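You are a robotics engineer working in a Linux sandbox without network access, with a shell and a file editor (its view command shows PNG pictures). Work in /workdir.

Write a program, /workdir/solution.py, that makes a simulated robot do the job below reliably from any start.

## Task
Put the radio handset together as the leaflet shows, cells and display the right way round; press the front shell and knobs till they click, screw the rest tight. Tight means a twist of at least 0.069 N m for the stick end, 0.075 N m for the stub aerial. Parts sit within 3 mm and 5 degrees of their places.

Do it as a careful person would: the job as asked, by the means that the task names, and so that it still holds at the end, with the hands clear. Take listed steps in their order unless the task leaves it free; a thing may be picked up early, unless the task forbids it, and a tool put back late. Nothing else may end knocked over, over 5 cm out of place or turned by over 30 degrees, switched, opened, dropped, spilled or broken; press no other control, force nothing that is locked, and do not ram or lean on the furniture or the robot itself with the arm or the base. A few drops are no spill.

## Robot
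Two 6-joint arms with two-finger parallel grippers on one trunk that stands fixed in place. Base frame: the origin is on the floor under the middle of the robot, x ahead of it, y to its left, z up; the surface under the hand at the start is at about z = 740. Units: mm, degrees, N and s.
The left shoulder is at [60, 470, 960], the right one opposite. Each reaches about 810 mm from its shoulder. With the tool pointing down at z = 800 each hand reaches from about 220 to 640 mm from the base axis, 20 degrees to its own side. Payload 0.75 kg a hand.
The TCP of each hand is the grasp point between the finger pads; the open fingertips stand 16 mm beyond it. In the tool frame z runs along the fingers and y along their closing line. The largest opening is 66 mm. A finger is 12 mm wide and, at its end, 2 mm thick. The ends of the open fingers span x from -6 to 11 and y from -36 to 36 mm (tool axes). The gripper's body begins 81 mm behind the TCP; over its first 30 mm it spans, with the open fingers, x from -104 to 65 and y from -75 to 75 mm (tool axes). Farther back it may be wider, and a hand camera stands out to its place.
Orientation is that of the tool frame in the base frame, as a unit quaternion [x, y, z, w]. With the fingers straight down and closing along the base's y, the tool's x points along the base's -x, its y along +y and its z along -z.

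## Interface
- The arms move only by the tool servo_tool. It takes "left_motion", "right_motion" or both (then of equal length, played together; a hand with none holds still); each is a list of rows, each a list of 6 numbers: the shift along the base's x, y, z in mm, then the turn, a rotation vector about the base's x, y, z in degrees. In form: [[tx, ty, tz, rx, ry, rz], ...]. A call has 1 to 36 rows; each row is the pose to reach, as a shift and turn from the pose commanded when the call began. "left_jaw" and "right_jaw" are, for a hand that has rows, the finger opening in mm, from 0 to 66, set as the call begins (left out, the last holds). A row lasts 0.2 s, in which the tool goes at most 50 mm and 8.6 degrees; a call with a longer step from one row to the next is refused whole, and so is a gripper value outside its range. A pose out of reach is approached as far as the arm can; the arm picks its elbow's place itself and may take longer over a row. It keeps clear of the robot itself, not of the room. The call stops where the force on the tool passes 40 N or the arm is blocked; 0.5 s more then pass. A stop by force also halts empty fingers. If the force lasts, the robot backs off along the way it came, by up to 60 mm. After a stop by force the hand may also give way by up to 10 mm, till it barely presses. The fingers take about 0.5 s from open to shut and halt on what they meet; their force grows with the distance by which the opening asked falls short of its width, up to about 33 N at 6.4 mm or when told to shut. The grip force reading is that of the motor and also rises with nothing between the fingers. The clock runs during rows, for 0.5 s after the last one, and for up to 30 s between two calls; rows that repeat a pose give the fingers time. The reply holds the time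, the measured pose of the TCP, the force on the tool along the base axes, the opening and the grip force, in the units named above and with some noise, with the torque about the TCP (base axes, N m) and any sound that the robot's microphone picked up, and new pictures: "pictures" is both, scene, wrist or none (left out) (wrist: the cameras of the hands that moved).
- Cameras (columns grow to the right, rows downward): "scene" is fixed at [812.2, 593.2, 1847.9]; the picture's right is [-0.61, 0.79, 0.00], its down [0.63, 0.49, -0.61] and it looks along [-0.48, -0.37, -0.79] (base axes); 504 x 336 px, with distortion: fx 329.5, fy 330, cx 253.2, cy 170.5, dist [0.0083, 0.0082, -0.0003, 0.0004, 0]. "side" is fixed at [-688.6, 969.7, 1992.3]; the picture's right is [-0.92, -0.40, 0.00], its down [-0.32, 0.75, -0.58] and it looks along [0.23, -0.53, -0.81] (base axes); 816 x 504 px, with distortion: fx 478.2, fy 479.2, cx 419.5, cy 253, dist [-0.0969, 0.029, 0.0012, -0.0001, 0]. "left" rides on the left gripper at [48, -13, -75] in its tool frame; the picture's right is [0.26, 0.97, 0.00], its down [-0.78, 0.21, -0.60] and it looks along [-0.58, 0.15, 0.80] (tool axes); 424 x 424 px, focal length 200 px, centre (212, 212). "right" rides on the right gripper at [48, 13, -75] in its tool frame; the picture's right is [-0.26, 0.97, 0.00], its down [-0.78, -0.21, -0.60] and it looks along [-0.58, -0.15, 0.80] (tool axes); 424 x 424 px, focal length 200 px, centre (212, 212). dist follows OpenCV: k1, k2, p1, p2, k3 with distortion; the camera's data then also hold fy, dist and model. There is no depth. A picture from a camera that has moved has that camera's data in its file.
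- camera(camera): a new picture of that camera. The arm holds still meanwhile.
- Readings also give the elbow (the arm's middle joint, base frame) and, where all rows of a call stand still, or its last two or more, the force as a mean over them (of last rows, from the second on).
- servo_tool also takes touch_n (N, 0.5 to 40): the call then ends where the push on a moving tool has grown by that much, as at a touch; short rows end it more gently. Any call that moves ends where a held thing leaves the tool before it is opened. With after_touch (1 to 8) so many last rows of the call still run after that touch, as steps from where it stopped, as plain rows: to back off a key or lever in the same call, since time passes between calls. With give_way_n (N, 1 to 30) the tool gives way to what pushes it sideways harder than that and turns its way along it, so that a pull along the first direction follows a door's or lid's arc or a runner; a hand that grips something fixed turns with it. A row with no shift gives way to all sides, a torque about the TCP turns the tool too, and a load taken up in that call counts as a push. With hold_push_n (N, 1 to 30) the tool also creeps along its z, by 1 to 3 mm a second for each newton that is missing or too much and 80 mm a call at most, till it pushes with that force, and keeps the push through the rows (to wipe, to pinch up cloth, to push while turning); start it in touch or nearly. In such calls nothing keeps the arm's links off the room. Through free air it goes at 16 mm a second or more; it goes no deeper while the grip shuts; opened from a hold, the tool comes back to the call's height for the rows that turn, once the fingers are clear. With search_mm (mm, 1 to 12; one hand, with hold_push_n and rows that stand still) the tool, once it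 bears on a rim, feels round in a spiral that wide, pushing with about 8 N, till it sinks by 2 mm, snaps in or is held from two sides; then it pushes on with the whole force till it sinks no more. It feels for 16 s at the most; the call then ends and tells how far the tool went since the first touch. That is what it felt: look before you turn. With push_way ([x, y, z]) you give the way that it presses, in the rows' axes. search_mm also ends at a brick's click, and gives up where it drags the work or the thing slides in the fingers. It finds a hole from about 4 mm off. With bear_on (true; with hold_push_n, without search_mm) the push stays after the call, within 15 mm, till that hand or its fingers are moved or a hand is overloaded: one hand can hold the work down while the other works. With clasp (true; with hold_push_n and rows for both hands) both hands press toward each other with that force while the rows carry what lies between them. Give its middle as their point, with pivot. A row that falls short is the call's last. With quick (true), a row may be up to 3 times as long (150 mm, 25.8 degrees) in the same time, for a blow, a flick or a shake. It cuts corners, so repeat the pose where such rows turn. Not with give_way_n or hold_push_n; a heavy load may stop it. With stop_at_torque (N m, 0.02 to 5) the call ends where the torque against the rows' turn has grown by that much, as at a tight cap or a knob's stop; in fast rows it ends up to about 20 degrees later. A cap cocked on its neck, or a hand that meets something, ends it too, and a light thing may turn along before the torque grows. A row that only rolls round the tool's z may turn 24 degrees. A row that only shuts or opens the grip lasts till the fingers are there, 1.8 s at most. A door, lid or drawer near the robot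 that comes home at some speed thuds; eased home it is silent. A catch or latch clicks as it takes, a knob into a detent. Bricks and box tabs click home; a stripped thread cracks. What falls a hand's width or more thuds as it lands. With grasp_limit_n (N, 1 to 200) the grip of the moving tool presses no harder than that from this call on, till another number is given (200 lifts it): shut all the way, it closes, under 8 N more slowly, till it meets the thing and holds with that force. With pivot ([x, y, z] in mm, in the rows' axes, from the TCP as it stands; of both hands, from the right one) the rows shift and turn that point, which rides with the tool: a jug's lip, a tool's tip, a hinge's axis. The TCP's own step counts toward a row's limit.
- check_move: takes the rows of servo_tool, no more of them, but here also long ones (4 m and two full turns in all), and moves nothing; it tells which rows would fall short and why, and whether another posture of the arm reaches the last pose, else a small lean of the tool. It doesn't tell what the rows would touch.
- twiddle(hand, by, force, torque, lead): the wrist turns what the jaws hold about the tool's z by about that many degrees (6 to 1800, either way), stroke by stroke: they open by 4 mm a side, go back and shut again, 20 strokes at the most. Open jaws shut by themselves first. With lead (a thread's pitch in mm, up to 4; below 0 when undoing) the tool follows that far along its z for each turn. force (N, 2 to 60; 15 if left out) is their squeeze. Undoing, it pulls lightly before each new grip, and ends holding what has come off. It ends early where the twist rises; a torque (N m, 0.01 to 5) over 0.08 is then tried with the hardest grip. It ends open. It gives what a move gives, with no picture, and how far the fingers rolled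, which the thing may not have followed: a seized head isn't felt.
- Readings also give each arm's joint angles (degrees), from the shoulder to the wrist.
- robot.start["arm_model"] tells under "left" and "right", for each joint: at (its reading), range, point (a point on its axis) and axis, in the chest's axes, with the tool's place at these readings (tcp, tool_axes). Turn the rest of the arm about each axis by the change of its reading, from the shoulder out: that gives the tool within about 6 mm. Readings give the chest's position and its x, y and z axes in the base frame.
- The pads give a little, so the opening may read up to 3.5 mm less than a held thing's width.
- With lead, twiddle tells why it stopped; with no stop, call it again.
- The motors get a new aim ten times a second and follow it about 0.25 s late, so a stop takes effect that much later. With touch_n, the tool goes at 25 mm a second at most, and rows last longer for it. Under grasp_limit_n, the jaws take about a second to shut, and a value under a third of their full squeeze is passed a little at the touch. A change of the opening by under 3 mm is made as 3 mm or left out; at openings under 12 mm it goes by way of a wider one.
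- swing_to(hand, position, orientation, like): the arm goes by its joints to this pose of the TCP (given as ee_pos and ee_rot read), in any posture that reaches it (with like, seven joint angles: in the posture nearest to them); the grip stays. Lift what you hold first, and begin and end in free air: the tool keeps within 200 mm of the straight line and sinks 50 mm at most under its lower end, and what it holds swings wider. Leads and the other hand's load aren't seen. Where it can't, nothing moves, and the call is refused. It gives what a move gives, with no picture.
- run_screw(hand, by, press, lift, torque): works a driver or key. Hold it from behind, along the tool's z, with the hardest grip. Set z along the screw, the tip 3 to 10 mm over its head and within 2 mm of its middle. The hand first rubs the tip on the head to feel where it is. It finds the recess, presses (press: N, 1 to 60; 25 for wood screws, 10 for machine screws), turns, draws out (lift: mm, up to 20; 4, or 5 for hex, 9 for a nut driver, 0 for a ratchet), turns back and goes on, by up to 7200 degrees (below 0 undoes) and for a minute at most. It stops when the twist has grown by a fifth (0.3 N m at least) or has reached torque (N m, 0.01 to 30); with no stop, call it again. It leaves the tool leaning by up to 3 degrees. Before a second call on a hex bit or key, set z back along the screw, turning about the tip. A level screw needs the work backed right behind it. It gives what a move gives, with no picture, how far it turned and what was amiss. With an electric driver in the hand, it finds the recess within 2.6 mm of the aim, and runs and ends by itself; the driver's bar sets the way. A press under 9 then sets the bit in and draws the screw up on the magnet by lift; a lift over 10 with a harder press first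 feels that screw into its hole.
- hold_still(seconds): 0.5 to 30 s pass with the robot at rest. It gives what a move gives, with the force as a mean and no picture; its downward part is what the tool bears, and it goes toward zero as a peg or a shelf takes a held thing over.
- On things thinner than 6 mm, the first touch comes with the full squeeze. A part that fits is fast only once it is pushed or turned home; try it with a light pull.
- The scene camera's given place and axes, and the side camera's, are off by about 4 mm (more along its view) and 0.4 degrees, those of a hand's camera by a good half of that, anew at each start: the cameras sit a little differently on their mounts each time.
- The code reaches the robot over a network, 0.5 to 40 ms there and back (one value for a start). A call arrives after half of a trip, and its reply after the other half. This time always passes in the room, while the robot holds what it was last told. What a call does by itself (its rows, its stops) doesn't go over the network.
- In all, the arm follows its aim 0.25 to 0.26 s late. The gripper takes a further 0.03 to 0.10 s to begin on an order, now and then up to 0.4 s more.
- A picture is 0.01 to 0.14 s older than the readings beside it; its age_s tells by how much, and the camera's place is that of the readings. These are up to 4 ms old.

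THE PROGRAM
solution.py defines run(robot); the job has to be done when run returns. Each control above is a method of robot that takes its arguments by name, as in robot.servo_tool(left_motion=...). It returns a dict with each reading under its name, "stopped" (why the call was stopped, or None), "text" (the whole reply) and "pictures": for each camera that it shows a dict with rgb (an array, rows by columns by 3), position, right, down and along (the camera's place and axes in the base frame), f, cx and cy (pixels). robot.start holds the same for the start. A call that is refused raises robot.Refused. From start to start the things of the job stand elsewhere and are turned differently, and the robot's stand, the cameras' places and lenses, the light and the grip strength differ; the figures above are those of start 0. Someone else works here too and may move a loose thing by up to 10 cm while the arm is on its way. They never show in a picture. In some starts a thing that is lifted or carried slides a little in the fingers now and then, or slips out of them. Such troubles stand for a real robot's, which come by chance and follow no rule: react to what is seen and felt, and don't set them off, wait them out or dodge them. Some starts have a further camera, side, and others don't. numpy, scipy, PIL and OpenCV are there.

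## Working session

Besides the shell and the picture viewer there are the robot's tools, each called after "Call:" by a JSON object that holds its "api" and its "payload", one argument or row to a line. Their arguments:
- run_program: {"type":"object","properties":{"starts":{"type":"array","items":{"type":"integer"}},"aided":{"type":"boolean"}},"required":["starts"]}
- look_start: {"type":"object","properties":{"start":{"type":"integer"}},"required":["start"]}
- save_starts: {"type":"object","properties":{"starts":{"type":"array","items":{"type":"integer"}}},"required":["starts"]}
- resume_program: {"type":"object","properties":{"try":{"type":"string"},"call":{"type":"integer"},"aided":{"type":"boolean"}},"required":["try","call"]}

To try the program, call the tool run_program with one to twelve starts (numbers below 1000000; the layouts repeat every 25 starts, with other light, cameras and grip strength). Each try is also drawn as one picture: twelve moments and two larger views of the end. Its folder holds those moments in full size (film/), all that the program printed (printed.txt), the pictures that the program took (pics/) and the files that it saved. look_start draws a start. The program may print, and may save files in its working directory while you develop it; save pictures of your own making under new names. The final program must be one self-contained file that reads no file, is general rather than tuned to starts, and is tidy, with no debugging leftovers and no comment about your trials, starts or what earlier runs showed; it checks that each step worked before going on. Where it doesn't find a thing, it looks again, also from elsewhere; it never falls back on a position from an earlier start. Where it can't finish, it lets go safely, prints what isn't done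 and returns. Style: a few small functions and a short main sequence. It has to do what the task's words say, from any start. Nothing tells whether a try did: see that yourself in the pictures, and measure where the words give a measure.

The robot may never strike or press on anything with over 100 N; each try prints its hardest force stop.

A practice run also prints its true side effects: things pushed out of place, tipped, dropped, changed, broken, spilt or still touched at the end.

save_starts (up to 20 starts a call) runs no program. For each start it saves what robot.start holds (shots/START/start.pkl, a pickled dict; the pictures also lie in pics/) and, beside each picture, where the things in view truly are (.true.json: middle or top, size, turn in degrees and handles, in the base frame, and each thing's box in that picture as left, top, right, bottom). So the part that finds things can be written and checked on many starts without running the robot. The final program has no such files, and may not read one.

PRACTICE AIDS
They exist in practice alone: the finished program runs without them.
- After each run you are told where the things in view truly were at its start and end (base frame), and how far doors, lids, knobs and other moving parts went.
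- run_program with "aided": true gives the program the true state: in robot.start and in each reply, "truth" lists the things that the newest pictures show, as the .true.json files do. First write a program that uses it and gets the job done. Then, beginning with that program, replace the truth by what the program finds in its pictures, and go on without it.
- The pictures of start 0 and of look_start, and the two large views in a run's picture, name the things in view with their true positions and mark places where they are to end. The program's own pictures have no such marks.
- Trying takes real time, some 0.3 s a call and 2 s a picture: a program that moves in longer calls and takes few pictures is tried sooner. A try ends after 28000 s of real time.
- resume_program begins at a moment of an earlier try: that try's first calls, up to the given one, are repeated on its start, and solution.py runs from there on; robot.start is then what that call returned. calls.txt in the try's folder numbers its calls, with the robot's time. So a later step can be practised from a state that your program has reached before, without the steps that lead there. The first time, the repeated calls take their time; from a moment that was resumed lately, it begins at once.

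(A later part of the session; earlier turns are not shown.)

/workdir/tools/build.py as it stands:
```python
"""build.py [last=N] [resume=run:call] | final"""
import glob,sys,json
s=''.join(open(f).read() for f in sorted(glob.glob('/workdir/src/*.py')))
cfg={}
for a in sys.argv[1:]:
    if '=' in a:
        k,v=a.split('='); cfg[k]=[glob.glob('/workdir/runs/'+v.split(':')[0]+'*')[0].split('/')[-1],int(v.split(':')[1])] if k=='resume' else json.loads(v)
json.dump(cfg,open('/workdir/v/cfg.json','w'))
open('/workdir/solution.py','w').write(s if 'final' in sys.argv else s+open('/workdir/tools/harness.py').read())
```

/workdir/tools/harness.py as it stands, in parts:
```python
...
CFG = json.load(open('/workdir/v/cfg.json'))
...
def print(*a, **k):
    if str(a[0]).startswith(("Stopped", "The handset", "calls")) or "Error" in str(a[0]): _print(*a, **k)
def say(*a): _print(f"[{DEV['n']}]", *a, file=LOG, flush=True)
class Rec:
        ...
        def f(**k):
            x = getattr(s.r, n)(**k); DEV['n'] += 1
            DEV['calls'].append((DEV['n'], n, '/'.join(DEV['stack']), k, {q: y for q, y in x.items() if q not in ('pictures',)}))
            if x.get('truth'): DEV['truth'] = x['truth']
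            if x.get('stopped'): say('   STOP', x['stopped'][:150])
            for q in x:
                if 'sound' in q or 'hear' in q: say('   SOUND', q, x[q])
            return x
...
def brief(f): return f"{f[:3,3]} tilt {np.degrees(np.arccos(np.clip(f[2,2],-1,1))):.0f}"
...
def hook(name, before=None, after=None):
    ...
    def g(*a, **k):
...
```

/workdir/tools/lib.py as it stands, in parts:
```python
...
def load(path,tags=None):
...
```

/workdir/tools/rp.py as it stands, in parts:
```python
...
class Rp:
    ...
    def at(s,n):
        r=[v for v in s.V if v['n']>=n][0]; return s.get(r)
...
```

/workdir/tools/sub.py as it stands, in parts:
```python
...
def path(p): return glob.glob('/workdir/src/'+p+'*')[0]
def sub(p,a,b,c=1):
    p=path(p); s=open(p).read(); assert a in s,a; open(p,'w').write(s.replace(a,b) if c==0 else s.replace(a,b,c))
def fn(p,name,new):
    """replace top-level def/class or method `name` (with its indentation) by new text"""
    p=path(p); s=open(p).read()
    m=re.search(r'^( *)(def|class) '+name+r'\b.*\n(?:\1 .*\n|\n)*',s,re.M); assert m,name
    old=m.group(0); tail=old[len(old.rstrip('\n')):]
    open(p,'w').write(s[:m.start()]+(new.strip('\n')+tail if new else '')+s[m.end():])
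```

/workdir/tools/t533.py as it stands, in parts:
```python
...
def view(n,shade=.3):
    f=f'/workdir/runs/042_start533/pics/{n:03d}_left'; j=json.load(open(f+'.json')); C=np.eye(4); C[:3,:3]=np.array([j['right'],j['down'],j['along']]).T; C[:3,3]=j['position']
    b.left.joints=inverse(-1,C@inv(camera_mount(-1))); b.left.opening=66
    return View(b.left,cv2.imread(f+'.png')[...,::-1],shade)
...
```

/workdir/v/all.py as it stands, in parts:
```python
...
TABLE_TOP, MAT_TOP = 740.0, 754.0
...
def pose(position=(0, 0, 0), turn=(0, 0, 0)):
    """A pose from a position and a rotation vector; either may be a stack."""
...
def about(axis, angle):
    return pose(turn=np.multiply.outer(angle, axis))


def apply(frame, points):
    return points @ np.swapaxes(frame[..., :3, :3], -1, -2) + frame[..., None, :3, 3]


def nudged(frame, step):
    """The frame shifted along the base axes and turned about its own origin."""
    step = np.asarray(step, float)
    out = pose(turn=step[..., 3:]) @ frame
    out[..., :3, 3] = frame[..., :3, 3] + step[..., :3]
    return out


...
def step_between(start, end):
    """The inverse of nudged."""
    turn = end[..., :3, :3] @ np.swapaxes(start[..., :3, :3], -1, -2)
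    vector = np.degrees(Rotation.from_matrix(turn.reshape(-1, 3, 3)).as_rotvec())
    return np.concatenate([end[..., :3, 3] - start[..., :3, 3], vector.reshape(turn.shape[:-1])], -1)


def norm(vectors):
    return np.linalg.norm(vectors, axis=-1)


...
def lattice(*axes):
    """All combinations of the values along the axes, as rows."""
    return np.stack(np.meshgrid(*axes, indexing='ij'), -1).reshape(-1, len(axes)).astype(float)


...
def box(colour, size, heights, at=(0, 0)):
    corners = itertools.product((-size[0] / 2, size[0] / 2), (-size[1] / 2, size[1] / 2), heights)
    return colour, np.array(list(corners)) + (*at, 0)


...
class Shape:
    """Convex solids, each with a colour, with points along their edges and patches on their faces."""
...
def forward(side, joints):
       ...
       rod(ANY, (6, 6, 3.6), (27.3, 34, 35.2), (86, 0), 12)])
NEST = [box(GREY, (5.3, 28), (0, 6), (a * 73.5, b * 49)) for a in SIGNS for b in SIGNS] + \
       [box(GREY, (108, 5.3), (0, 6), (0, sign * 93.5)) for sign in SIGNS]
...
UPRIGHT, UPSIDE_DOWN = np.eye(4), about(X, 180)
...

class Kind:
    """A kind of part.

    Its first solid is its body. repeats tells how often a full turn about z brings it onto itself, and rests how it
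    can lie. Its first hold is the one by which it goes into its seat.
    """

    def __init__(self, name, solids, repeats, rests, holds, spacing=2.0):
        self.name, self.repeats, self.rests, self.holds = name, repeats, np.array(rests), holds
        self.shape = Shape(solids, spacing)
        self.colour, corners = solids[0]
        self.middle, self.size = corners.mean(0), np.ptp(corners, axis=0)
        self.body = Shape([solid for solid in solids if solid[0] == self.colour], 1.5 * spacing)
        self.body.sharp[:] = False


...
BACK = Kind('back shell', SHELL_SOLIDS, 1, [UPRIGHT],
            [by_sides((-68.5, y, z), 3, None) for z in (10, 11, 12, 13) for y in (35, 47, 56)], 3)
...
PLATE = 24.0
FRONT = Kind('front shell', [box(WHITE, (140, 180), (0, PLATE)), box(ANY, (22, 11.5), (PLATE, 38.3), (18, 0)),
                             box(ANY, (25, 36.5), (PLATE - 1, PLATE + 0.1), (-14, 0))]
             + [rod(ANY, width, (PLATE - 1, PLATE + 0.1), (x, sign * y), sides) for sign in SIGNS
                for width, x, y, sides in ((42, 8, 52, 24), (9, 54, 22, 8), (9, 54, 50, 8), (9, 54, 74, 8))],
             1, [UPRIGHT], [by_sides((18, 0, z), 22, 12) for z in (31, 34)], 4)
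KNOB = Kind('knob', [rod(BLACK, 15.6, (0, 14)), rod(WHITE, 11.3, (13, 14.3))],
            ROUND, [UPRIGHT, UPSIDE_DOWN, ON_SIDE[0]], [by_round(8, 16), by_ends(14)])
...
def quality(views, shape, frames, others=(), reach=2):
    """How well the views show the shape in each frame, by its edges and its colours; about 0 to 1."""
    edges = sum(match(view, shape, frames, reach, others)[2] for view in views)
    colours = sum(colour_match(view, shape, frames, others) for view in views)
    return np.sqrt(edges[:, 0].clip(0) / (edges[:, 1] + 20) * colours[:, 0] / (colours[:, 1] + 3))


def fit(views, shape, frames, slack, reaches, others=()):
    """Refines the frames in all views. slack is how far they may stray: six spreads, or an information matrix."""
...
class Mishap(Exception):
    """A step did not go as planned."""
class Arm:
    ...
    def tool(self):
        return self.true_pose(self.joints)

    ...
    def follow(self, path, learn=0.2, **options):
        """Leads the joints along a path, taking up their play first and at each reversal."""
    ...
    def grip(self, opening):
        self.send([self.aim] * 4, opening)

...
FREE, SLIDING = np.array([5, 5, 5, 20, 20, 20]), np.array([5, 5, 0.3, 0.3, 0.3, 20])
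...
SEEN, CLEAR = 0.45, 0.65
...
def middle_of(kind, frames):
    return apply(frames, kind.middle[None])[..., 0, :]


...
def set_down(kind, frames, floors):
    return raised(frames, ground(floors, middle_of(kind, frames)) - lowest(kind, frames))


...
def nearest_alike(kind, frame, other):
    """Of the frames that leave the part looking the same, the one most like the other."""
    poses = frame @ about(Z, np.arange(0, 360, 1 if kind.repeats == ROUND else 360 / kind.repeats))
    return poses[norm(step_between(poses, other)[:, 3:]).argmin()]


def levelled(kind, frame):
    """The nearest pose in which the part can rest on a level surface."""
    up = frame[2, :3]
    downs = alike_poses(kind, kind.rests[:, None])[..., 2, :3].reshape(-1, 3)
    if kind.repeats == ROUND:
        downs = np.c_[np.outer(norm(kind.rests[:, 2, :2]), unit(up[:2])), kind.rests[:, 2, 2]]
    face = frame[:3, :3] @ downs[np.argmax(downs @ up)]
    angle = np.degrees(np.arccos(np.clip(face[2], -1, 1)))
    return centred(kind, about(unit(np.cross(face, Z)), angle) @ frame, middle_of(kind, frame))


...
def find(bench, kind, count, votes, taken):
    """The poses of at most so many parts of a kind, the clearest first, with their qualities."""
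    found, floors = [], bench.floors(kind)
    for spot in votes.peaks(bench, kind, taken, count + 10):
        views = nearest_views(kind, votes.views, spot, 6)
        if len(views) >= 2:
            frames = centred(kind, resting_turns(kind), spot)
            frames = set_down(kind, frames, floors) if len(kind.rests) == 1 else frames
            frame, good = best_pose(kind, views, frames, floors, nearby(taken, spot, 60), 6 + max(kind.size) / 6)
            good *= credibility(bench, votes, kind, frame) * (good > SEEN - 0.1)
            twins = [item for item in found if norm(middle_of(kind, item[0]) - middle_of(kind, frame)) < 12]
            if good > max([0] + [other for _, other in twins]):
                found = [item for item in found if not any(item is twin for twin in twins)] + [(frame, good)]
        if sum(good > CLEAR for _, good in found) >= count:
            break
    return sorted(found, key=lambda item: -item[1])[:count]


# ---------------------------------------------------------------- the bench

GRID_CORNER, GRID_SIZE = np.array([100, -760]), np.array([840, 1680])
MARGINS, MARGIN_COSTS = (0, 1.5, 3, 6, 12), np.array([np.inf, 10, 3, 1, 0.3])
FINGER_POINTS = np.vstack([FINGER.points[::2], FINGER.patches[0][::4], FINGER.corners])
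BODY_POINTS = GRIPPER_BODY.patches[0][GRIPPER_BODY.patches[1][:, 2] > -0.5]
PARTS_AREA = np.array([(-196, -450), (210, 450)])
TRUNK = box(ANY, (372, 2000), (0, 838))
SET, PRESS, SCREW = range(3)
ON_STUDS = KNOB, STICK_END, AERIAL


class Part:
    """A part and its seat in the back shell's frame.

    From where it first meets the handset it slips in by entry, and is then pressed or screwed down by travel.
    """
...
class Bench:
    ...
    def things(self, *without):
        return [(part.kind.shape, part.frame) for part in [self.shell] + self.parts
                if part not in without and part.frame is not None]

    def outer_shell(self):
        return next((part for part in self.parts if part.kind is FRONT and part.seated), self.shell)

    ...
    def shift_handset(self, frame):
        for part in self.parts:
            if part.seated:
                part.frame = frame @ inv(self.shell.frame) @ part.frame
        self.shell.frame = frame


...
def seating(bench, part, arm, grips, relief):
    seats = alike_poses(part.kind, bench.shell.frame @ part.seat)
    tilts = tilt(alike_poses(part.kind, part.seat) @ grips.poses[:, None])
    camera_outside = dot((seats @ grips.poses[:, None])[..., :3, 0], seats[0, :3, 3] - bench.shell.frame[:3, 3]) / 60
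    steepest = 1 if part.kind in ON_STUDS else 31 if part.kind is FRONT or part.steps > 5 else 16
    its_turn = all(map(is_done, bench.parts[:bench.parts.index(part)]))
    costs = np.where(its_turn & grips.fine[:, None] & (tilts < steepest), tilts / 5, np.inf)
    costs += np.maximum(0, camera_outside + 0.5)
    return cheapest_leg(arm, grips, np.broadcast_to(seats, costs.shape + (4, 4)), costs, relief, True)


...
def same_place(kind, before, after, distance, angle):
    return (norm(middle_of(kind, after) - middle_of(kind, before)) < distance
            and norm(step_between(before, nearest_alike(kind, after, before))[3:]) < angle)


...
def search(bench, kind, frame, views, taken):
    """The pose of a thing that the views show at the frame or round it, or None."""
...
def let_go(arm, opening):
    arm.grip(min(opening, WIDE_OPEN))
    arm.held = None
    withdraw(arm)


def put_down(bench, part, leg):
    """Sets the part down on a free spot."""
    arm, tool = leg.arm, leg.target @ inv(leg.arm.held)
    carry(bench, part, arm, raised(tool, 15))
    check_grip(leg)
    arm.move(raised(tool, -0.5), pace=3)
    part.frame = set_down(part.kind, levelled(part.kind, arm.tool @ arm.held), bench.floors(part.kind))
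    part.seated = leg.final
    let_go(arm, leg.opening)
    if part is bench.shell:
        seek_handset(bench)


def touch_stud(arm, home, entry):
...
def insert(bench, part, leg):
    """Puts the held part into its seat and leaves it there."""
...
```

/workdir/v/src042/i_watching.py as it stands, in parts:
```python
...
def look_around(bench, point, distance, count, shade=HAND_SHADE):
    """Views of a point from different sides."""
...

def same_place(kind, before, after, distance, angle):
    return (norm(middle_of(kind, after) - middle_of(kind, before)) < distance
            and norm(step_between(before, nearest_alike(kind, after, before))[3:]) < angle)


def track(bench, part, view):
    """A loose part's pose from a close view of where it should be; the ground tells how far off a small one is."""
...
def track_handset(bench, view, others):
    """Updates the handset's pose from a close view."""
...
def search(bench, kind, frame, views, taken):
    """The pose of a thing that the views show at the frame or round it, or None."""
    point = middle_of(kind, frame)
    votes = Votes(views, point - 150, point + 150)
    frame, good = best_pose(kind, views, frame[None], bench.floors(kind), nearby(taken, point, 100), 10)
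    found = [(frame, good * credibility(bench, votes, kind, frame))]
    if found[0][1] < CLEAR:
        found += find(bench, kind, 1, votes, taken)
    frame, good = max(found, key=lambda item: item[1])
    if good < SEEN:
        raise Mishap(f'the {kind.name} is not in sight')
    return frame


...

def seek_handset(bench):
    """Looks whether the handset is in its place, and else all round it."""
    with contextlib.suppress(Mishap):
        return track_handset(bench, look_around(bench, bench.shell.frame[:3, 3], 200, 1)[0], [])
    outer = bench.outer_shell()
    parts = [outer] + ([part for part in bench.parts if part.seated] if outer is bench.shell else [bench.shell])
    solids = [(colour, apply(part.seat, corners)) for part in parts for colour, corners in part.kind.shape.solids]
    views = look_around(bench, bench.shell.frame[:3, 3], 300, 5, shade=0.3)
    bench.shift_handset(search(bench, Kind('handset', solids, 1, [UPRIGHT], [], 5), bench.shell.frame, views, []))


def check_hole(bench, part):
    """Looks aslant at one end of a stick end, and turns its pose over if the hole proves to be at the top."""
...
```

```bash
cd /workdir && cat > tools/hs2.py <<'E'
from rp import *
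import t533, multiprocessing as mp
S=[s for s in pickle.load(open('/workdir/v/hsets.pkl','rb')) if s[0]!='034_start302']
S=[s for i,s in enumerate(S) if sum(t[0]==s[0] for t in S[:i])<3]
def bare(*solids):
    s=Shape(solids,5); s.sharp[:]=False; return s
OPEN=bare(box(BLACK,(140,180),(0,12)),box(BLACK,(24.5,17.5),(0,12),(82.3,0)))
CLOSED=bare(box(WHITE,(140,180),(12,36)),*OPEN.solids)
def handset(b):
    outer=b.outer_shell()
    parts=[outer]+([p for p in b.parts if p.seated] if outer is b.shell else [b.shell])
    return Kind('handset',[(c,apply(p.seat,k)) for p in parts for c,k in p.kind.shape.solids],1,[UPRIGHT],[],5)
def new(b,K,V,f0):
    floors=b.floors(K); rough=K.body if K is FRONT else OPEN if b.outer_shell() is b.shell else CLOSED
    frames=set_down(K,levelled(K,f0),floors)[None]
    for moves,reach in ((lattice((-70,0,70),(-70,0,70),0,0,0,range(0,360,30)),45),(lattice(0,0,(0,15),(-12,0,12),(-12,0,12),0),20)):
        frames,scores,_=fit(V,rough,nudged(frames[:,None],moves).reshape(-1,4,4),3*FREE,np.geomspace(reach,3,12))
        al=frames; o=np.argsort(-scores[:,0]); frames=frames[o[:3]]
    fr=fit(V,K.shape,np.concatenate([frames,frames@about(Z,180)]),FREE,(4,3,2,2))[0]; q=quality(V,K.shape,fr)
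    best=fr[q.argmax()]
    n=sum(same_place(K,best,f,6,5) for f in al)
    return best,q.round(2),n,(scores[o[0],0]/scores[o[0],1]).round(2)
def one(s):
    if s[0]=='t':
        b=t533.b; V=[t533.view(n) for n in s[1]]; f0=pose((470,200,830)); K=handset(b)
    else:
        R=Rp(s[0]); G=[R.at(n) for n in s[1]]; b=G[0][0]; V=[g[2] for g in G]; f0=b.shell.frame; K=handset(b)
        if 'seek_handset' not in V[0].tag: K,f0=FRONT,G[0][1].frame
    t=time.time(); f,q,n,sc=new(b,K,V,f0); t1=time.time(); old=''
    if K is FRONT:
        try: g=search(b,K,f0,V,b.things(G[0][1])); old=f'old q {quality(V,K.shape,g[None])[0]:.2f} diff {step_between(f,g).round(1)}'
        except Mishap: old='old fails'
    return f'{s[0]} {s[1][0]} {K.name[:5]} {sum(p.seated for p in b.parts)} {f[:3,3].round(1)} tilt {np.degrees(np.arccos(min(1,f[2,2]))):.1f} prior {step_between(f0,f)[[0,1,5]].round()} q {q} n {n} {t1-t:.0f}s | {old}'
if __name__=='__main__':
    S=[('t',ns) for ns in ((92,94,97,99,101),(112,114,117,119,121),(139,142,144,146,149),(172,175,177,179,181))]+S
    with mp.Pool(2) as P:
        for s in P.imap(one,S):
            if s: print(s,flush=True)
E
cd tools && timeout 570 python hs2.py
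```

```text
t 92 hands 0 [501.  211.6 769.9] tilt 18.1 prior [ 31.  12. -67.] q [0.87 0.87 0.87 0.68 0.68 0.68] n 54 10s | 
t 112 hands 0 [500.5 211.6 770.5] tilt 17.8 prior [ 31.  12. -67.] q [0.87 0.87 0.87 0.65 0.64 0.64] n 15 10s | 
t 139 hands 0 [500.6 210.9 769.7] tilt 17.8 prior [ 31.  11. -67.] q [0.88 0.88 0.88 0.66 0.66 0.66] n 36 10s | 
t 172 hands 0 [508.9 210.5 768.9] tilt 15.0 prior [ 39.  11. -43.] q [0.84 0.84 0.84 0.65 0.65 0.65] n 54 10s | 
033_start202 750 hands 10 [406.  610.6 739.5] tilt 1.0 prior [-1.  0.  0.] q [0.7  0.7  0.7  0.34 0.34 0.34] n 54 14s | 
033_start202 830 hands 11 [407.5 611.8 740. ] tilt 0.1 prior [ 0.  2. -0.] q [0.7  0.7  0.7  0.24 0.24 0.24] n 36 15s | 
033_start210 747 hands 7 [466.7 434.4 738.6] tilt 0.4 prior [ 1. -1.  0.] q [0.69 0.69 0.69 0.36 0.36 0.36] n 36 12s | 
034_start308 851 hands 16 [480.7 325.4 740.7] tilt 1.0 prior [-10. -43.   7.] q [0.76 0.76 0.76 0.56 0.56 0.56] n 54 17s | 
034_start309 89 hands 0 [557.7 -42.3 755.6] tilt 2.5 prior [ 9. 10.  3.] q [0.78 0.78 0.78 0.62 0.62 0.62] n 36 10s | 
034_start311 865 hands 15 [449.7 372.5 739.6] tilt 0.3 prior [-16. -59.  37.] q [0.87 0.87 0.87 0.67 0.67 0.67] n 36 17s | 
034_start311 878 hands 15 [449.6 372.8 739.7] tilt 0.1 prior [-16. -59.  37.] q [0.84 0.84 0.84 0.64 0.64 0.64] n 36 16s | 
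035_start415 470 front 12 [560.2 150.1 754. ] tilt 0.2 prior [ 0.  0. -0.] q [0.96 0.96 0.96 0.78 0.78 0.78] n 54 4s | old q 0.96 diff [-0.  0. -0.  0.  0. -0.]
035_start415 482 front 12 [560.4 150.5 754.2] tilt 0.3 prior [0. 0. 0.] q [0.95 0.95 0.76 0.76 0.76 0.95] n 36 5s | old q 0.95 diff [-0. -0. -0.  0.  0. -0.]
035_start415 494 front 12 [560.2 150.3 754.1] tilt 0.2 prior [-0. -0.  0.] q [0.96 0.96 0.96 0.79 0.79 0.79] n 54 5s | old q 0.96 diff [-0.  0. -0.  0.  0.  0.]
035_start416 552 front 12 [553.7  55.5 753.3] tilt 0.4 prior [ 0. -0.  0.] q [0.95 0.95 0.95 0.78 0.78 0.78] n 54 5s | old q 0.95 diff [-0.   0.   0.1  0.   0.  -0. ]
035_start416 564 front 12 [553.8  55.4 753.2] tilt 0.4 prior [ 0. -0.  0.] q [0.95 0.95 0.95 0.77 0.77 0.77] n 54 5s | old q 0.95 diff [-0.   0.   0.1  0.   0.   0. ]
035_start416 576 front 12 [553.7  55.4 753.3] tilt 0.3 prior [-0. -0. -0.] q [0.96 0.96 0.96 0.79 0.79 0.79] n 54 5s | old q 0.96 diff [-0.   0.   0.1  0.   0.   0. ]
035_start418 79 hands 0 [433.1 524.8 739. ] tilt 0.3 prior [-2. -1. -0.] q [0.86 0.86 0.86 0.64 0.64 0.64] n 54 10s | 
035_start419 74 hands 0 [518.8 -36.7 767.4] tilt 11.9 prior [-51.  48.  -5.] q [0.77 0.77 0.77 0.62 0.62 0.62] n 54 10s | 
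035_start419 589 front 12 [607.3 102.3 753.5] tilt 0.3 prior [-0.  0. -0.] q [0.82 0.82 0.82 0.99 0.99 0.99] n 0 5s | old q 0.99 diff [-0.   0.   0.1  0.   0.  -0. ]
035_start419 601 front 12 [607.2 102.2 753.5] tilt 0.2 prior [-0. -0. -0.] q [0.79 0.79 0.79 0.96 0.96 0.96] n 0 5s | old q 0.96 diff [-0.   0.   0.1  0.   0.   0. ]
036_start428 82 hands 0 [451.2 -18.4 758.3] tilt 3.8 prior [-14.  -1.   0.] q [0.81 0.81 0.81 0.63 0.63 0.63] n 54 10s | 
036_start440 72 hands 0 [519.1 -11.5 765.7] tilt 9.0 prior [18. 16. 10.] q [0.74 0.74 0.74 0.59 0.59 0.59] n 54 10s | 
036_start440 657 hands 12 [462.3 432.  739. ] tilt 0.8 prior [ 0. -2.  0.] q [0.61 0.61 0.61 0.19 0.19 0.19] n 36 16s | 
036_start440 697 front 12 [518.3 158.6 753.8] tilt 0.9 prior [-43.   9.  -3.] q [0.69 0.69 0.69 0.86 0.86 0.86] n 18 5s | old q 0.86 diff [-0.   0.1  0.1  0.1  0.1  0. ]
037_start464 507 front 12 [505.5 222.3 753.6] tilt 0.1 prior [-1.  4. -1.] q [0.92 0.92 0.92 0.73 0.73 0.73] n 54 5s | old q 0.92 diff [ 0.  0.  0. -0.  0. -0.]
037_start468 468 front 12 [533.9 246.8 754.9] tilt 0.1 prior [-25. -46.  -0.] q [0.74 0.74 0.74 0.89 0.89 0.89] n 18 5s | old q 0.89 diff [ 0.   0.  -0.1  0.  -0.  -0. ]
037_start472 502 front 12 [458.2 206.  753.7] tilt 0.1 prior [-51.   2.  -0.] q [0.94 0.94 0.94 0.73 0.73 0.73] n 36 5s | old q 0.94 diff [-0.  0.  0.  0.  0. -0.]
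037_start474 537 front 12 [613.4 303.2 753.6] tilt 0.1 prior [10. -2.  2.] q [0.81 0.81 0.81 1.02 1.02 1.02] n 0 4s | old q 1.02 diff [-0.  0.  0.  0.  0.  0.]
041_start514 491 hands 12 [417.  489.4 740.4] tilt 0.1 prior [-1. -0. -0.] q [0.64 0.64 0.64 0.2  0.2  0.2 ] n 18 16s | 
043_start533 78 hands 0 [503.   20.5 776. ] tilt 9.8 prior [-14. -26.   2.] q [0.85 0.85 0.85 0.66 0.66 0.66] n 54 10s | 
```

```bash
cd /workdir && cat tools/sub.py && python - <<'E'
import sys; sys.path.insert(0,'tools')
from sub import *
sub('b','''class Kind:
''','''def silhouette(solids, spacing):
    """A shape of which only the outline counts."""
    shape = Shape(solids, spacing)
    shape.sharp[:] = False
    return shape


class Kind:
''')
sub('b','''        self.body = Shape([solid for solid in solids if solid[0] == self.colour], 1.5 * spacing)
        self.body.sharp[:] = False
''','''        self.body = silhouette([solid for solid in solids if solid[0] == self.colour], 1.5 * spacing)
''')
sub('b','''NEST = [box''','''SHELL_OUTLINE = [box(BLACK, (140, 180), (0, 12)), box(BLACK, (24.5, 17.5), (0, 12), (82.3, 0))]
NEST = [box''')
sub('i','''def same_place(kind, before, after, distance, angle):
    return (norm(middle_of(kind, after) - middle_of(kind, before)) < distance
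            and norm(step_between(before, nearest_alike(kind, after, before))[3:]) < angle)


''','')
sub('f','''def levelled(kind, frame):''','''def same_place(kind, before, after, distance, angle):
    return (norm(middle_of(kind, after) - middle_of(kind, before)) < distance
            and norm(step_between(before, nearest_alike(kind, after, before))[3:]) < angle)


def levelled(kind, frame):''')
sub('f','''    return sorted(found, key=lambda item: -item[1])[:count]
''','''    return sorted(found, key=lambda item: -item[1])[:count]


def find_shell(views, shape, body, frame, floors):
    """A shell's pose round the frame. It may lie propped up on things, so its bare body is fitted first."""
    frames, shifts, tilts = set_down(BACK, levelled(BACK, frame), floors)[None], range(-100, 101, 50), (-12, 0, 12)
    for moves, reach in ((lattice(shifts, shifts, 0, 0, 0, range(0, 360, 30)), 45),
                         (lattice(0, 0, (0, 15), tilts, tilts, 0), 20)):
        frames = nudged(frames[:, None], moves).reshape(-1, 4, 4)
        frames, scores, _ = fit(views, body, frames, 3 * FREE, np.geomspace(reach, 3, 12))
        frames = frames[np.argsort(-scores[:, 0])[:3]]
    frames = fit(views, shape, np.concatenate([frames, frames @ about(Z, 180)]), FREE, (5, 4, 3, 3, 2, 2))[0]
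    qualities = quality(views, shape, frames)
    if qualities.max() < SEEN:
        raise Mishap('the shell is not in sight')
    frame = frames[qualities.argmax()]
    flat = set_down(BACK, levelled(BACK, frame), floors)
    return flat if same_place(BACK, frame, flat, 4, 2.5) else frame
''')
sub('i','''    """The pose of a thing that the views show at the frame or round it, or None."""
    point = middle_of(kind, frame)
''','''    """The pose of a part that the views show at the frame or round it."""
    if kind is FRONT:
        return find_shell(views, kind.shape, kind.body, frame, bench.floors(kind))
    point = middle_of(kind, frame)
''')
fn('i','seek_handset','''def seek_handset(bench):
    """Looks whether the handset is in its place, and else all round it."""
    outer, seated = bench.outer_shell(), [part for part in bench.parts if part.seated]
    if seated:
        with contextlib.suppress(Mishap):
            return track_handset(bench, look_around(bench, bench.shell.frame[:3, 3], 200, 1)[0], [])
    solids = [(colour, apply(part.seat, corners)) for part in [bench.shell] + (seated if outer is bench.shell else [outer])
              for colour, corners in part.kind.shape.solids]
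    body = silhouette([solid for solid in solids if solid[0] == WHITE and outer.kind is FRONT] + SHELL_OUTLINE, 5)
    views = look_around(bench, np.r_[bench.shell.frame[:2, 3], MAT_TOP], 300, 5, shade=0.3)
    bench.shift_handset(find_shell(views, Shape(solids, 5), body, bench.shell.frame, bench.floors(BACK)))
''')
sub('j','''    part.seated = leg.final
    let_go(arm, leg.opening)
    if part is bench.shell:
        seek_handset(bench)
''','''    let_go(arm, leg.opening)
    if part is bench.shell:
        seek_handset(bench)
        part.seated = part.frame[2, 3] < TABLE_TOP + 1
''')
E
python tools/lint.py; grep -n "def seek_handset" -A14 src/i_watching.py
```

```text
import glob,re
def path(p): return glob.glob('/workdir/src/'+p+'*')[0]
def sub(p,a,b,c=1):
    p=path(p); s=open(p).read(); assert a in s,a; open(p,'w').write(s.replace(a,b) if c==0 else s.replace(a,b,c))
def fn(p,name,new):
    """replace top-level def/class or method `name` (with its indentation) by new text"""
    p=path(p); s=open(p).read()
    m=re.search(r'^( *)(def|class) '+name+r'\b.*\n(?:\1 .*\n|\n)*',s,re.M); assert m,name
    old=m.group(0); tail=old[len(old.rstrip('\n')):]
    open(p,'w').write(s[:m.start()]+(new.strip('\n')+tail if new else '')+s[m.end():])
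1903 lines; long: [1550]
230:def seek_handset(bench):
231-    """Looks whether the handset is in its place, and else all round it."""
232-    outer, seated = bench.outer_shell(), [part for part in bench.parts if part.seated]
233-    if seated:
234-        with contextlib.suppress(Mishap):
235-            return track_handset(bench, look_around(bench, bench.shell.frame[:3, 3], 200, 1)[0], [])
236-    solids = [(colour, apply(part.seat, corners)) for part in [bench.shell] + (seated if outer is bench.shell else [outer])
237-              for colour, corners in part.kind.shape.solids]
238-    body = silhouette([solid for solid in solids if solid[0] == WHITE and outer.kind is FRONT] + SHELL_OUTLINE, 5)
239-    views = look_around(bench, np.r_[bench.shell.frame[:2, 3], MAT_TOP], 300, 5, shade=0.3)
240-    bench.shift_handset(find_shell(views, Shape(solids, 5), body, bench.shell.frame, bench.floors(BACK)))
241-
242-
243-def check_hole(bench, part):
244-    """Looks aslant at one end of a stick end, and turns its pose over if the hole proves to be at the top."""
```

```bash
cd /workdir && python - <<'E'
import sys; sys.path.insert(0,'tools')
from sub import *
sub('b','''SHELL_OUTLINE = [box(BLACK, (140, 180), (0, 12)), box(BLACK, (24.5, 17.5), (0, 12), (82.3, 0))]
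''','')
sub('b','''KNOB = Kind(''','''OPEN_BODY = silhouette([box(BLACK, (140, 180), (0, 12)), box(BLACK, (24.5, 17.5), (0, 12), (82.3, 0))], 5)
CLOSED_BODY = silhouette([box(WHITE, (140, 180), (12, 12 + PLATE))] + OPEN_BODY.solids, 5)
KNOB = Kind(''')
fn('i','seek_handset','''def seek_handset(bench):
    """Looks whether the handset is in its place, and else all round it."""
    outer, seated = bench.outer_shell(), [part for part in bench.parts if part.seated]
    if seated:
        with contextlib.suppress(Mishap):
            return track_handset(bench, look_around(bench, bench.shell.frame[:3, 3], 200, 1)[0], [])
    parts, body = ([outer] + seated, OPEN_BODY) if outer is bench.shell else ([outer, bench.shell], CLOSED_BODY)
    solids = [(colour, apply(part.seat, corners)) for part in parts for colour, corners in part.kind.shape.solids]
    views = look_around(bench, np.r_[bench.shell.frame[:2, 3], MAT_TOP], 300, 5, shade=0.3)
    bench.shift_handset(find_shell(views, Shape(solids, 5), body, bench.shell.frame, bench.floors(BACK)))
''')
sub('h',"all(map(is_done, bench.parts[:bench.parts.index(part)]))","all(map(is_done, [bench.shell] + bench.parts[:bench.parts.index(part)]))")
E
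python tools/lint.py
cat > tools/hs3.py <<'E'
from hs2 import *
def one(s):
    if s[0]=='t':
        b=t533.b; V=[t533.view(n) for n in s[1]]; f0=pose((470,200,830)); K=handset(b)
    else:
        R=Rp(s[0]); G=[R.at(n) for n in s[1]]; b=G[0][0]; V=[g[2] for g in G]; f0=b.shell.frame; K=handset(b)
        if 'seek_handset' not in V[0].tag: K,f0=FRONT,G[0][1].frame
    body=K.body if K is FRONT else OPEN_BODY if b.outer_shell() is b.shell else CLOSED_BODY
    t=time.time(); f=find_shell(V,K.shape,body,f0,b.floors(K)); t=time.time()-t; rng=np.random.default_rng(s[1][0]); o=[]
    for _ in range(2):
        try: g=find_shell(V,K.shape,body,nudged(f,np.r_[rng.uniform(-100,100,2),0,0,0,rng.uniform(-180,180)]),b.floors(K)); o.append('%.1f'%norm(step_between(f,g)))
        except Mishap: o.append('none')
    return f'{s[0]} {s[1][0]} {K.name[:5]} {f[:3,3].round(1)} tilt {np.degrees(np.arccos(min(1,f[2,2]))):.1f} q {quality(V,K.shape,f[None])[0]:.2f} {t:.0f}s {o}'
if __name__=='__main__':
    S=[('t',ns) for ns in ((92,94,97,99,101),(112,114,117,119,121),(139,142,144,146,149),(172,175,177,179,181))]+[s for i,s in enumerate(S) if not (s[0][:3]=='035' and i and S[i-1][0]==s[0] and s[1][0]>480)]
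    with mp.Pool(2) as P:
        for s in P.imap(one,S): print(s,flush=True)
E
cd tools && python hs3.py
```

```text
1903 lines; long: []
t 92 hands [500.9 211.6 770.3] tilt 17.9 q 0.87 21s ['0.0', '0.0']
t 112 hands [500.6 211.7 770.7] tilt 17.8 q 0.87 21s ['0.0', '0.0']
t 139 hands [500.6 210.9 769.9] tilt 17.7 q 0.88 23s ['0.0', '0.0']
t 172 hands [508.9 210.9 769.8] tilt 15.0 q 0.85 24s ['0.1', '0.1']
033_start202 750 hands [405.9 610.7 740. ] tilt 0.0 q 0.70 31s ['0.0', '0.0']
033_start202 830 hands [407.4 611.9 740. ] tilt 0.0 q 0.69 32s ['0.0', '0.0']
033_start210 747 hands [466.7 434.4 740. ] tilt 0.0 q 0.69 46s ['0.0', '0.0']
034_start308 851 hands [480.6 325.3 740. ] tilt 0.0 q 0.74 57s ['0.0', '0.0']
034_start309 89 hands [557.8 -42.  754. ] tilt 0.0 q 0.78 33s ['0.0', '0.0']
034_start311 865 hands [449.7 372.5 740. ] tilt 0.0 q 0.87 33s ['0.0', '0.0']
034_start311 878 hands [449.6 372.8 740. ] tilt 0.0 q 0.84 33s ['0.0', '0.0']
Still running in the background as job /tmp/bash_jobs.1000/bfcfd23c1eeb (pid 14352).
```

```bash
tail -n +13 /tmp/bash_jobs.1000/bfcfd23c1eeb/stdout; cat /tmp/bash_jobs.1000/bfcfd23c1eeb/stderr
```

```text
035_start415 470 front [560.2 150.1 754. ] tilt 0.0 q 0.96 13s ['0.0', '0.0']
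035_start416 552 front [553.7  55.5 754. ] tilt 0.0 q 0.93 14s ['0.0', '0.0']
035_start418 79 hands [433.1 524.8 740. ] tilt 0.0 q 0.86 24s ['0.0', '0.0']
035_start419 74 hands [518.6 -36.2 768.4] tilt 11.3 q 0.79 25s ['0.0', '0.0']
036_start428 82 hands [451.2 -18.  758.7] tilt 4.0 q 0.82 25s ['0.0', '0.0']
036_start440 72 hands [519.2 -11.  766.4] tilt 8.4 q 0.75 26s ['0.0', '0.0']
036_start440 657 hands [462.4 432.  740. ] tilt 0.0 q 0.61 30s ['0.0', '0.0']
036_start440 697 front [518.3 158.6 754. ] tilt 0.0 q 0.83 10s ['0.0', '0.0']
037_start464 507 front [505.5 222.3 754. ] tilt 0.0 q 0.92 9s ['0.0', '0.0']
037_start468 468 front [533.9 246.8 754. ] tilt 0.0 q 0.86 11s ['0.0', '0.0']
037_start472 502 front [458.2 206.  754. ] tilt 0.0 q 0.94 10s ['0.0', '0.0']
037_start474 537 front [613.4 303.2 754. ] tilt 0.0 q 1.02 15s ['0.0', '0.0']
041_start514 491 hands [417.  489.5 740. ] tilt 0.0 q 0.63 32s ['0.0', '0.0']
043_start533 78 hands [502.8  20.5 776.7] tilt 10.5 q 0.86 25s ['0.0', '0.0']
```

```bash
cd /workdir && cat runs/042_start524/printed.txt; grep -n "" runs/042_start524/calls.txt | sed -n 1,3p; ls runs/042_start524/pics | grep left.png | tail -70 | tr '\n' ' '; grep -h "does not click\|passed its limit" runs/0[34]*/printed.txt runs/0[34]*/log.txt | cut -c1-110 | grep -v STOP | sort | uniq -c | sort -rn | head -30
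```

```text
front shell: it does not click
front shell: stopped in row 1 (left hand): the force on the tool passed its limit at 40 N (the readings are from after the stop)
front shell: it does not click
knob: it is not where it was
The handset is put together.
1:1 1.5 s swing_to
2:2 2.9 s swing_to
3:3 4.0 s swing_to
184_left.png 186_left.png 195_left.png 206_left.png 228_left.png 237_left.png 253_left.png 255_left.png 264_left.png 272_left.png 296_left.png 304_left.png 313_left.png 315_left.png 325_left.png 335_left.png 356_left.png 365_left.png 376_left.png 394_left.png 402_left.png 414_left.png 432_left.png 442_left.png 458_left.png 460_left.png 469_left.png 481_left.png 483_left.png 492_left.png 502_left.png 504_left.png 506_left.png 508_left.png 510_left.png 512_left.png 516_left.png 518_left.png 521_left.png 523_left.png 534_left.png 548_left.png 566_left.png 569_left.png 586_left.png 590_left.png 607_left.png 610_left.png 628_left.png 647_left.png 656_left.png 673_left.png 685_left.png 692_left.png 724_left.png 732_left.png 748_left.png 761_left.png 783_left.png 785_left.png 793_left.png 811_left.png 864_left.png 890_left.png 892_left.png 901_left.png 914_left.png 968_left.png 987_left.png 996_left.png       9 knob: it does not click
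      7 front shell: it does not click
      1 green toggle: stopped in row 3 (right hand): the force on the tool passed its limit at 44 N (the readings are 
      1 front shell: stopped in row 1 (left hand): the force on the tool passed its limit at 40 N (the readings are fr
      1 display: stopped in row 7 (left hand): the force on the tool passed its limit at 44 N (the readings are from a
      1 display: stopped in row 7 (left hand): the force on the tool passed its limit at 41 N (the readings are from a
      1 display: stopped in row 6 (left hand): the force on the tool passed its limit at 42 N (the readings are from a
      1 display: stopped in row 5 (left hand): the force on the tool passed its limit at 44 N (the readings are from a
      1 display: stopped in row 23 (left hand): the force on the tool passed its limit at 47 N (the readings are from 
      1 [973] MISHAP fasten/press_home it does not click
      1 [952] MISHAP fasten/press_home it does not click
      1 [937] MISHAP fasten/press_home it does not click
      1 [931] MISHAP fasten/press_home it does not click
      1 [915] MISHAP fasten/press_home it does not click
      1 [910] MISHAP fasten/press_home it does not click
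      1 [893] MISHAP fasten/press_home it does not click
      1 [889] MISHAP fasten/press_home it does not click
      1 [868] MISHAP fasten/press_home it does not click
      1 [847] MISHAP fasten/press_home it does not click
      1 [826] MISHAP fasten/press_home it does not click
      1 [805] MISHAP fasten/press_home it does not click
      1 [627] MISHAP fasten/press_home it does not click
      1 [609] MISHAP move_on/straddle stopped in row 5 (left hand): the force on the tool passed its limit at 44 N (th
      1 [533] MISHAP move_on/straddle stopped in row 7 (left hand): the force on the tool passed its limit at 44 N (th
      1 [461] MISHAP move_on/straddle stopped in row 3 (right hand): the force on the tool passed its limit at 44 N (t
      1 [457] MISHAP move_on/approach/hover/travel stopped in row 23 (left hand): the force on the tool passed its lim
      1 [392] MISHAP move_on/straddle stopped in row 6 (left hand): the force on the tool passed its limit at 42 N (th
      1 [317] MISHAP move_on/straddle stopped in row 7 (left hand): the force on the tool passed its limit at 41 N (th
```

```bash
cd /workdir && cat >> tools/hooks.py <<'E'
START=os.getcwd().split('start')[-1]; DROPS=list(CFG.get('drop',{}).get(START,[]))
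_carry=carry
def carry(b,part,arm,tool):
    i=([b.shell]+b.parts).index(part)
    if DROPS and DROPS[0][0]==i and 'recover' not in DEV['stack']:
        frac=DROPS.pop(0)[1]; follow=arm.follow
        def cut(path,**k):
            P=forward(arm.side,path)[:,:3,3]; d=np.r_[0,np.cumsum(norm(np.diff(P[:,:2],axis=0)))]
            follow(path[:max(1,int((d<=frac*d[-1]).sum()))],**k)
        arm.follow=cut
        try: _carry(b,part,arm,tool)
        finally: del arm.follow
        say('DROP',arm.tool[:3,3]); arm.grip(arm.opening+12); arm.grip(0); raise Mishap('dropped on purpose')
    _carry(b,part,arm,tool)
hook('find_shell', after=lambda r,v,s,*a: say('  SHELL', brief(r), 'q %.2f'%quality(v,s,r[None])[0]))
E
python tools/build.py last=0 'drop={"533":[[0,0.65]],"540":[[0,0.45],[0,0.3]],"541":[[0,0.55]],"542":[[0,0.75]],"543":[[0,0.35]],"544":[[0,0.85]],"545":[[0,0.6],[0,0.5]],"546":[[0,0.2]]}' && cat v/cfg.json
```

```text
{"last": 0, "drop": {"533": [[0, 0.65]], "540": [[0, 0.45], [0, 0.3]], "541": [[0, 0.55]], "542": [[0, 0.75]], "543": [[0, 0.35]], "544": [[0, 0.85]], "545": [[0, 0.6], [0, 0.5]], "546": [[0, 0.2]]}}
```

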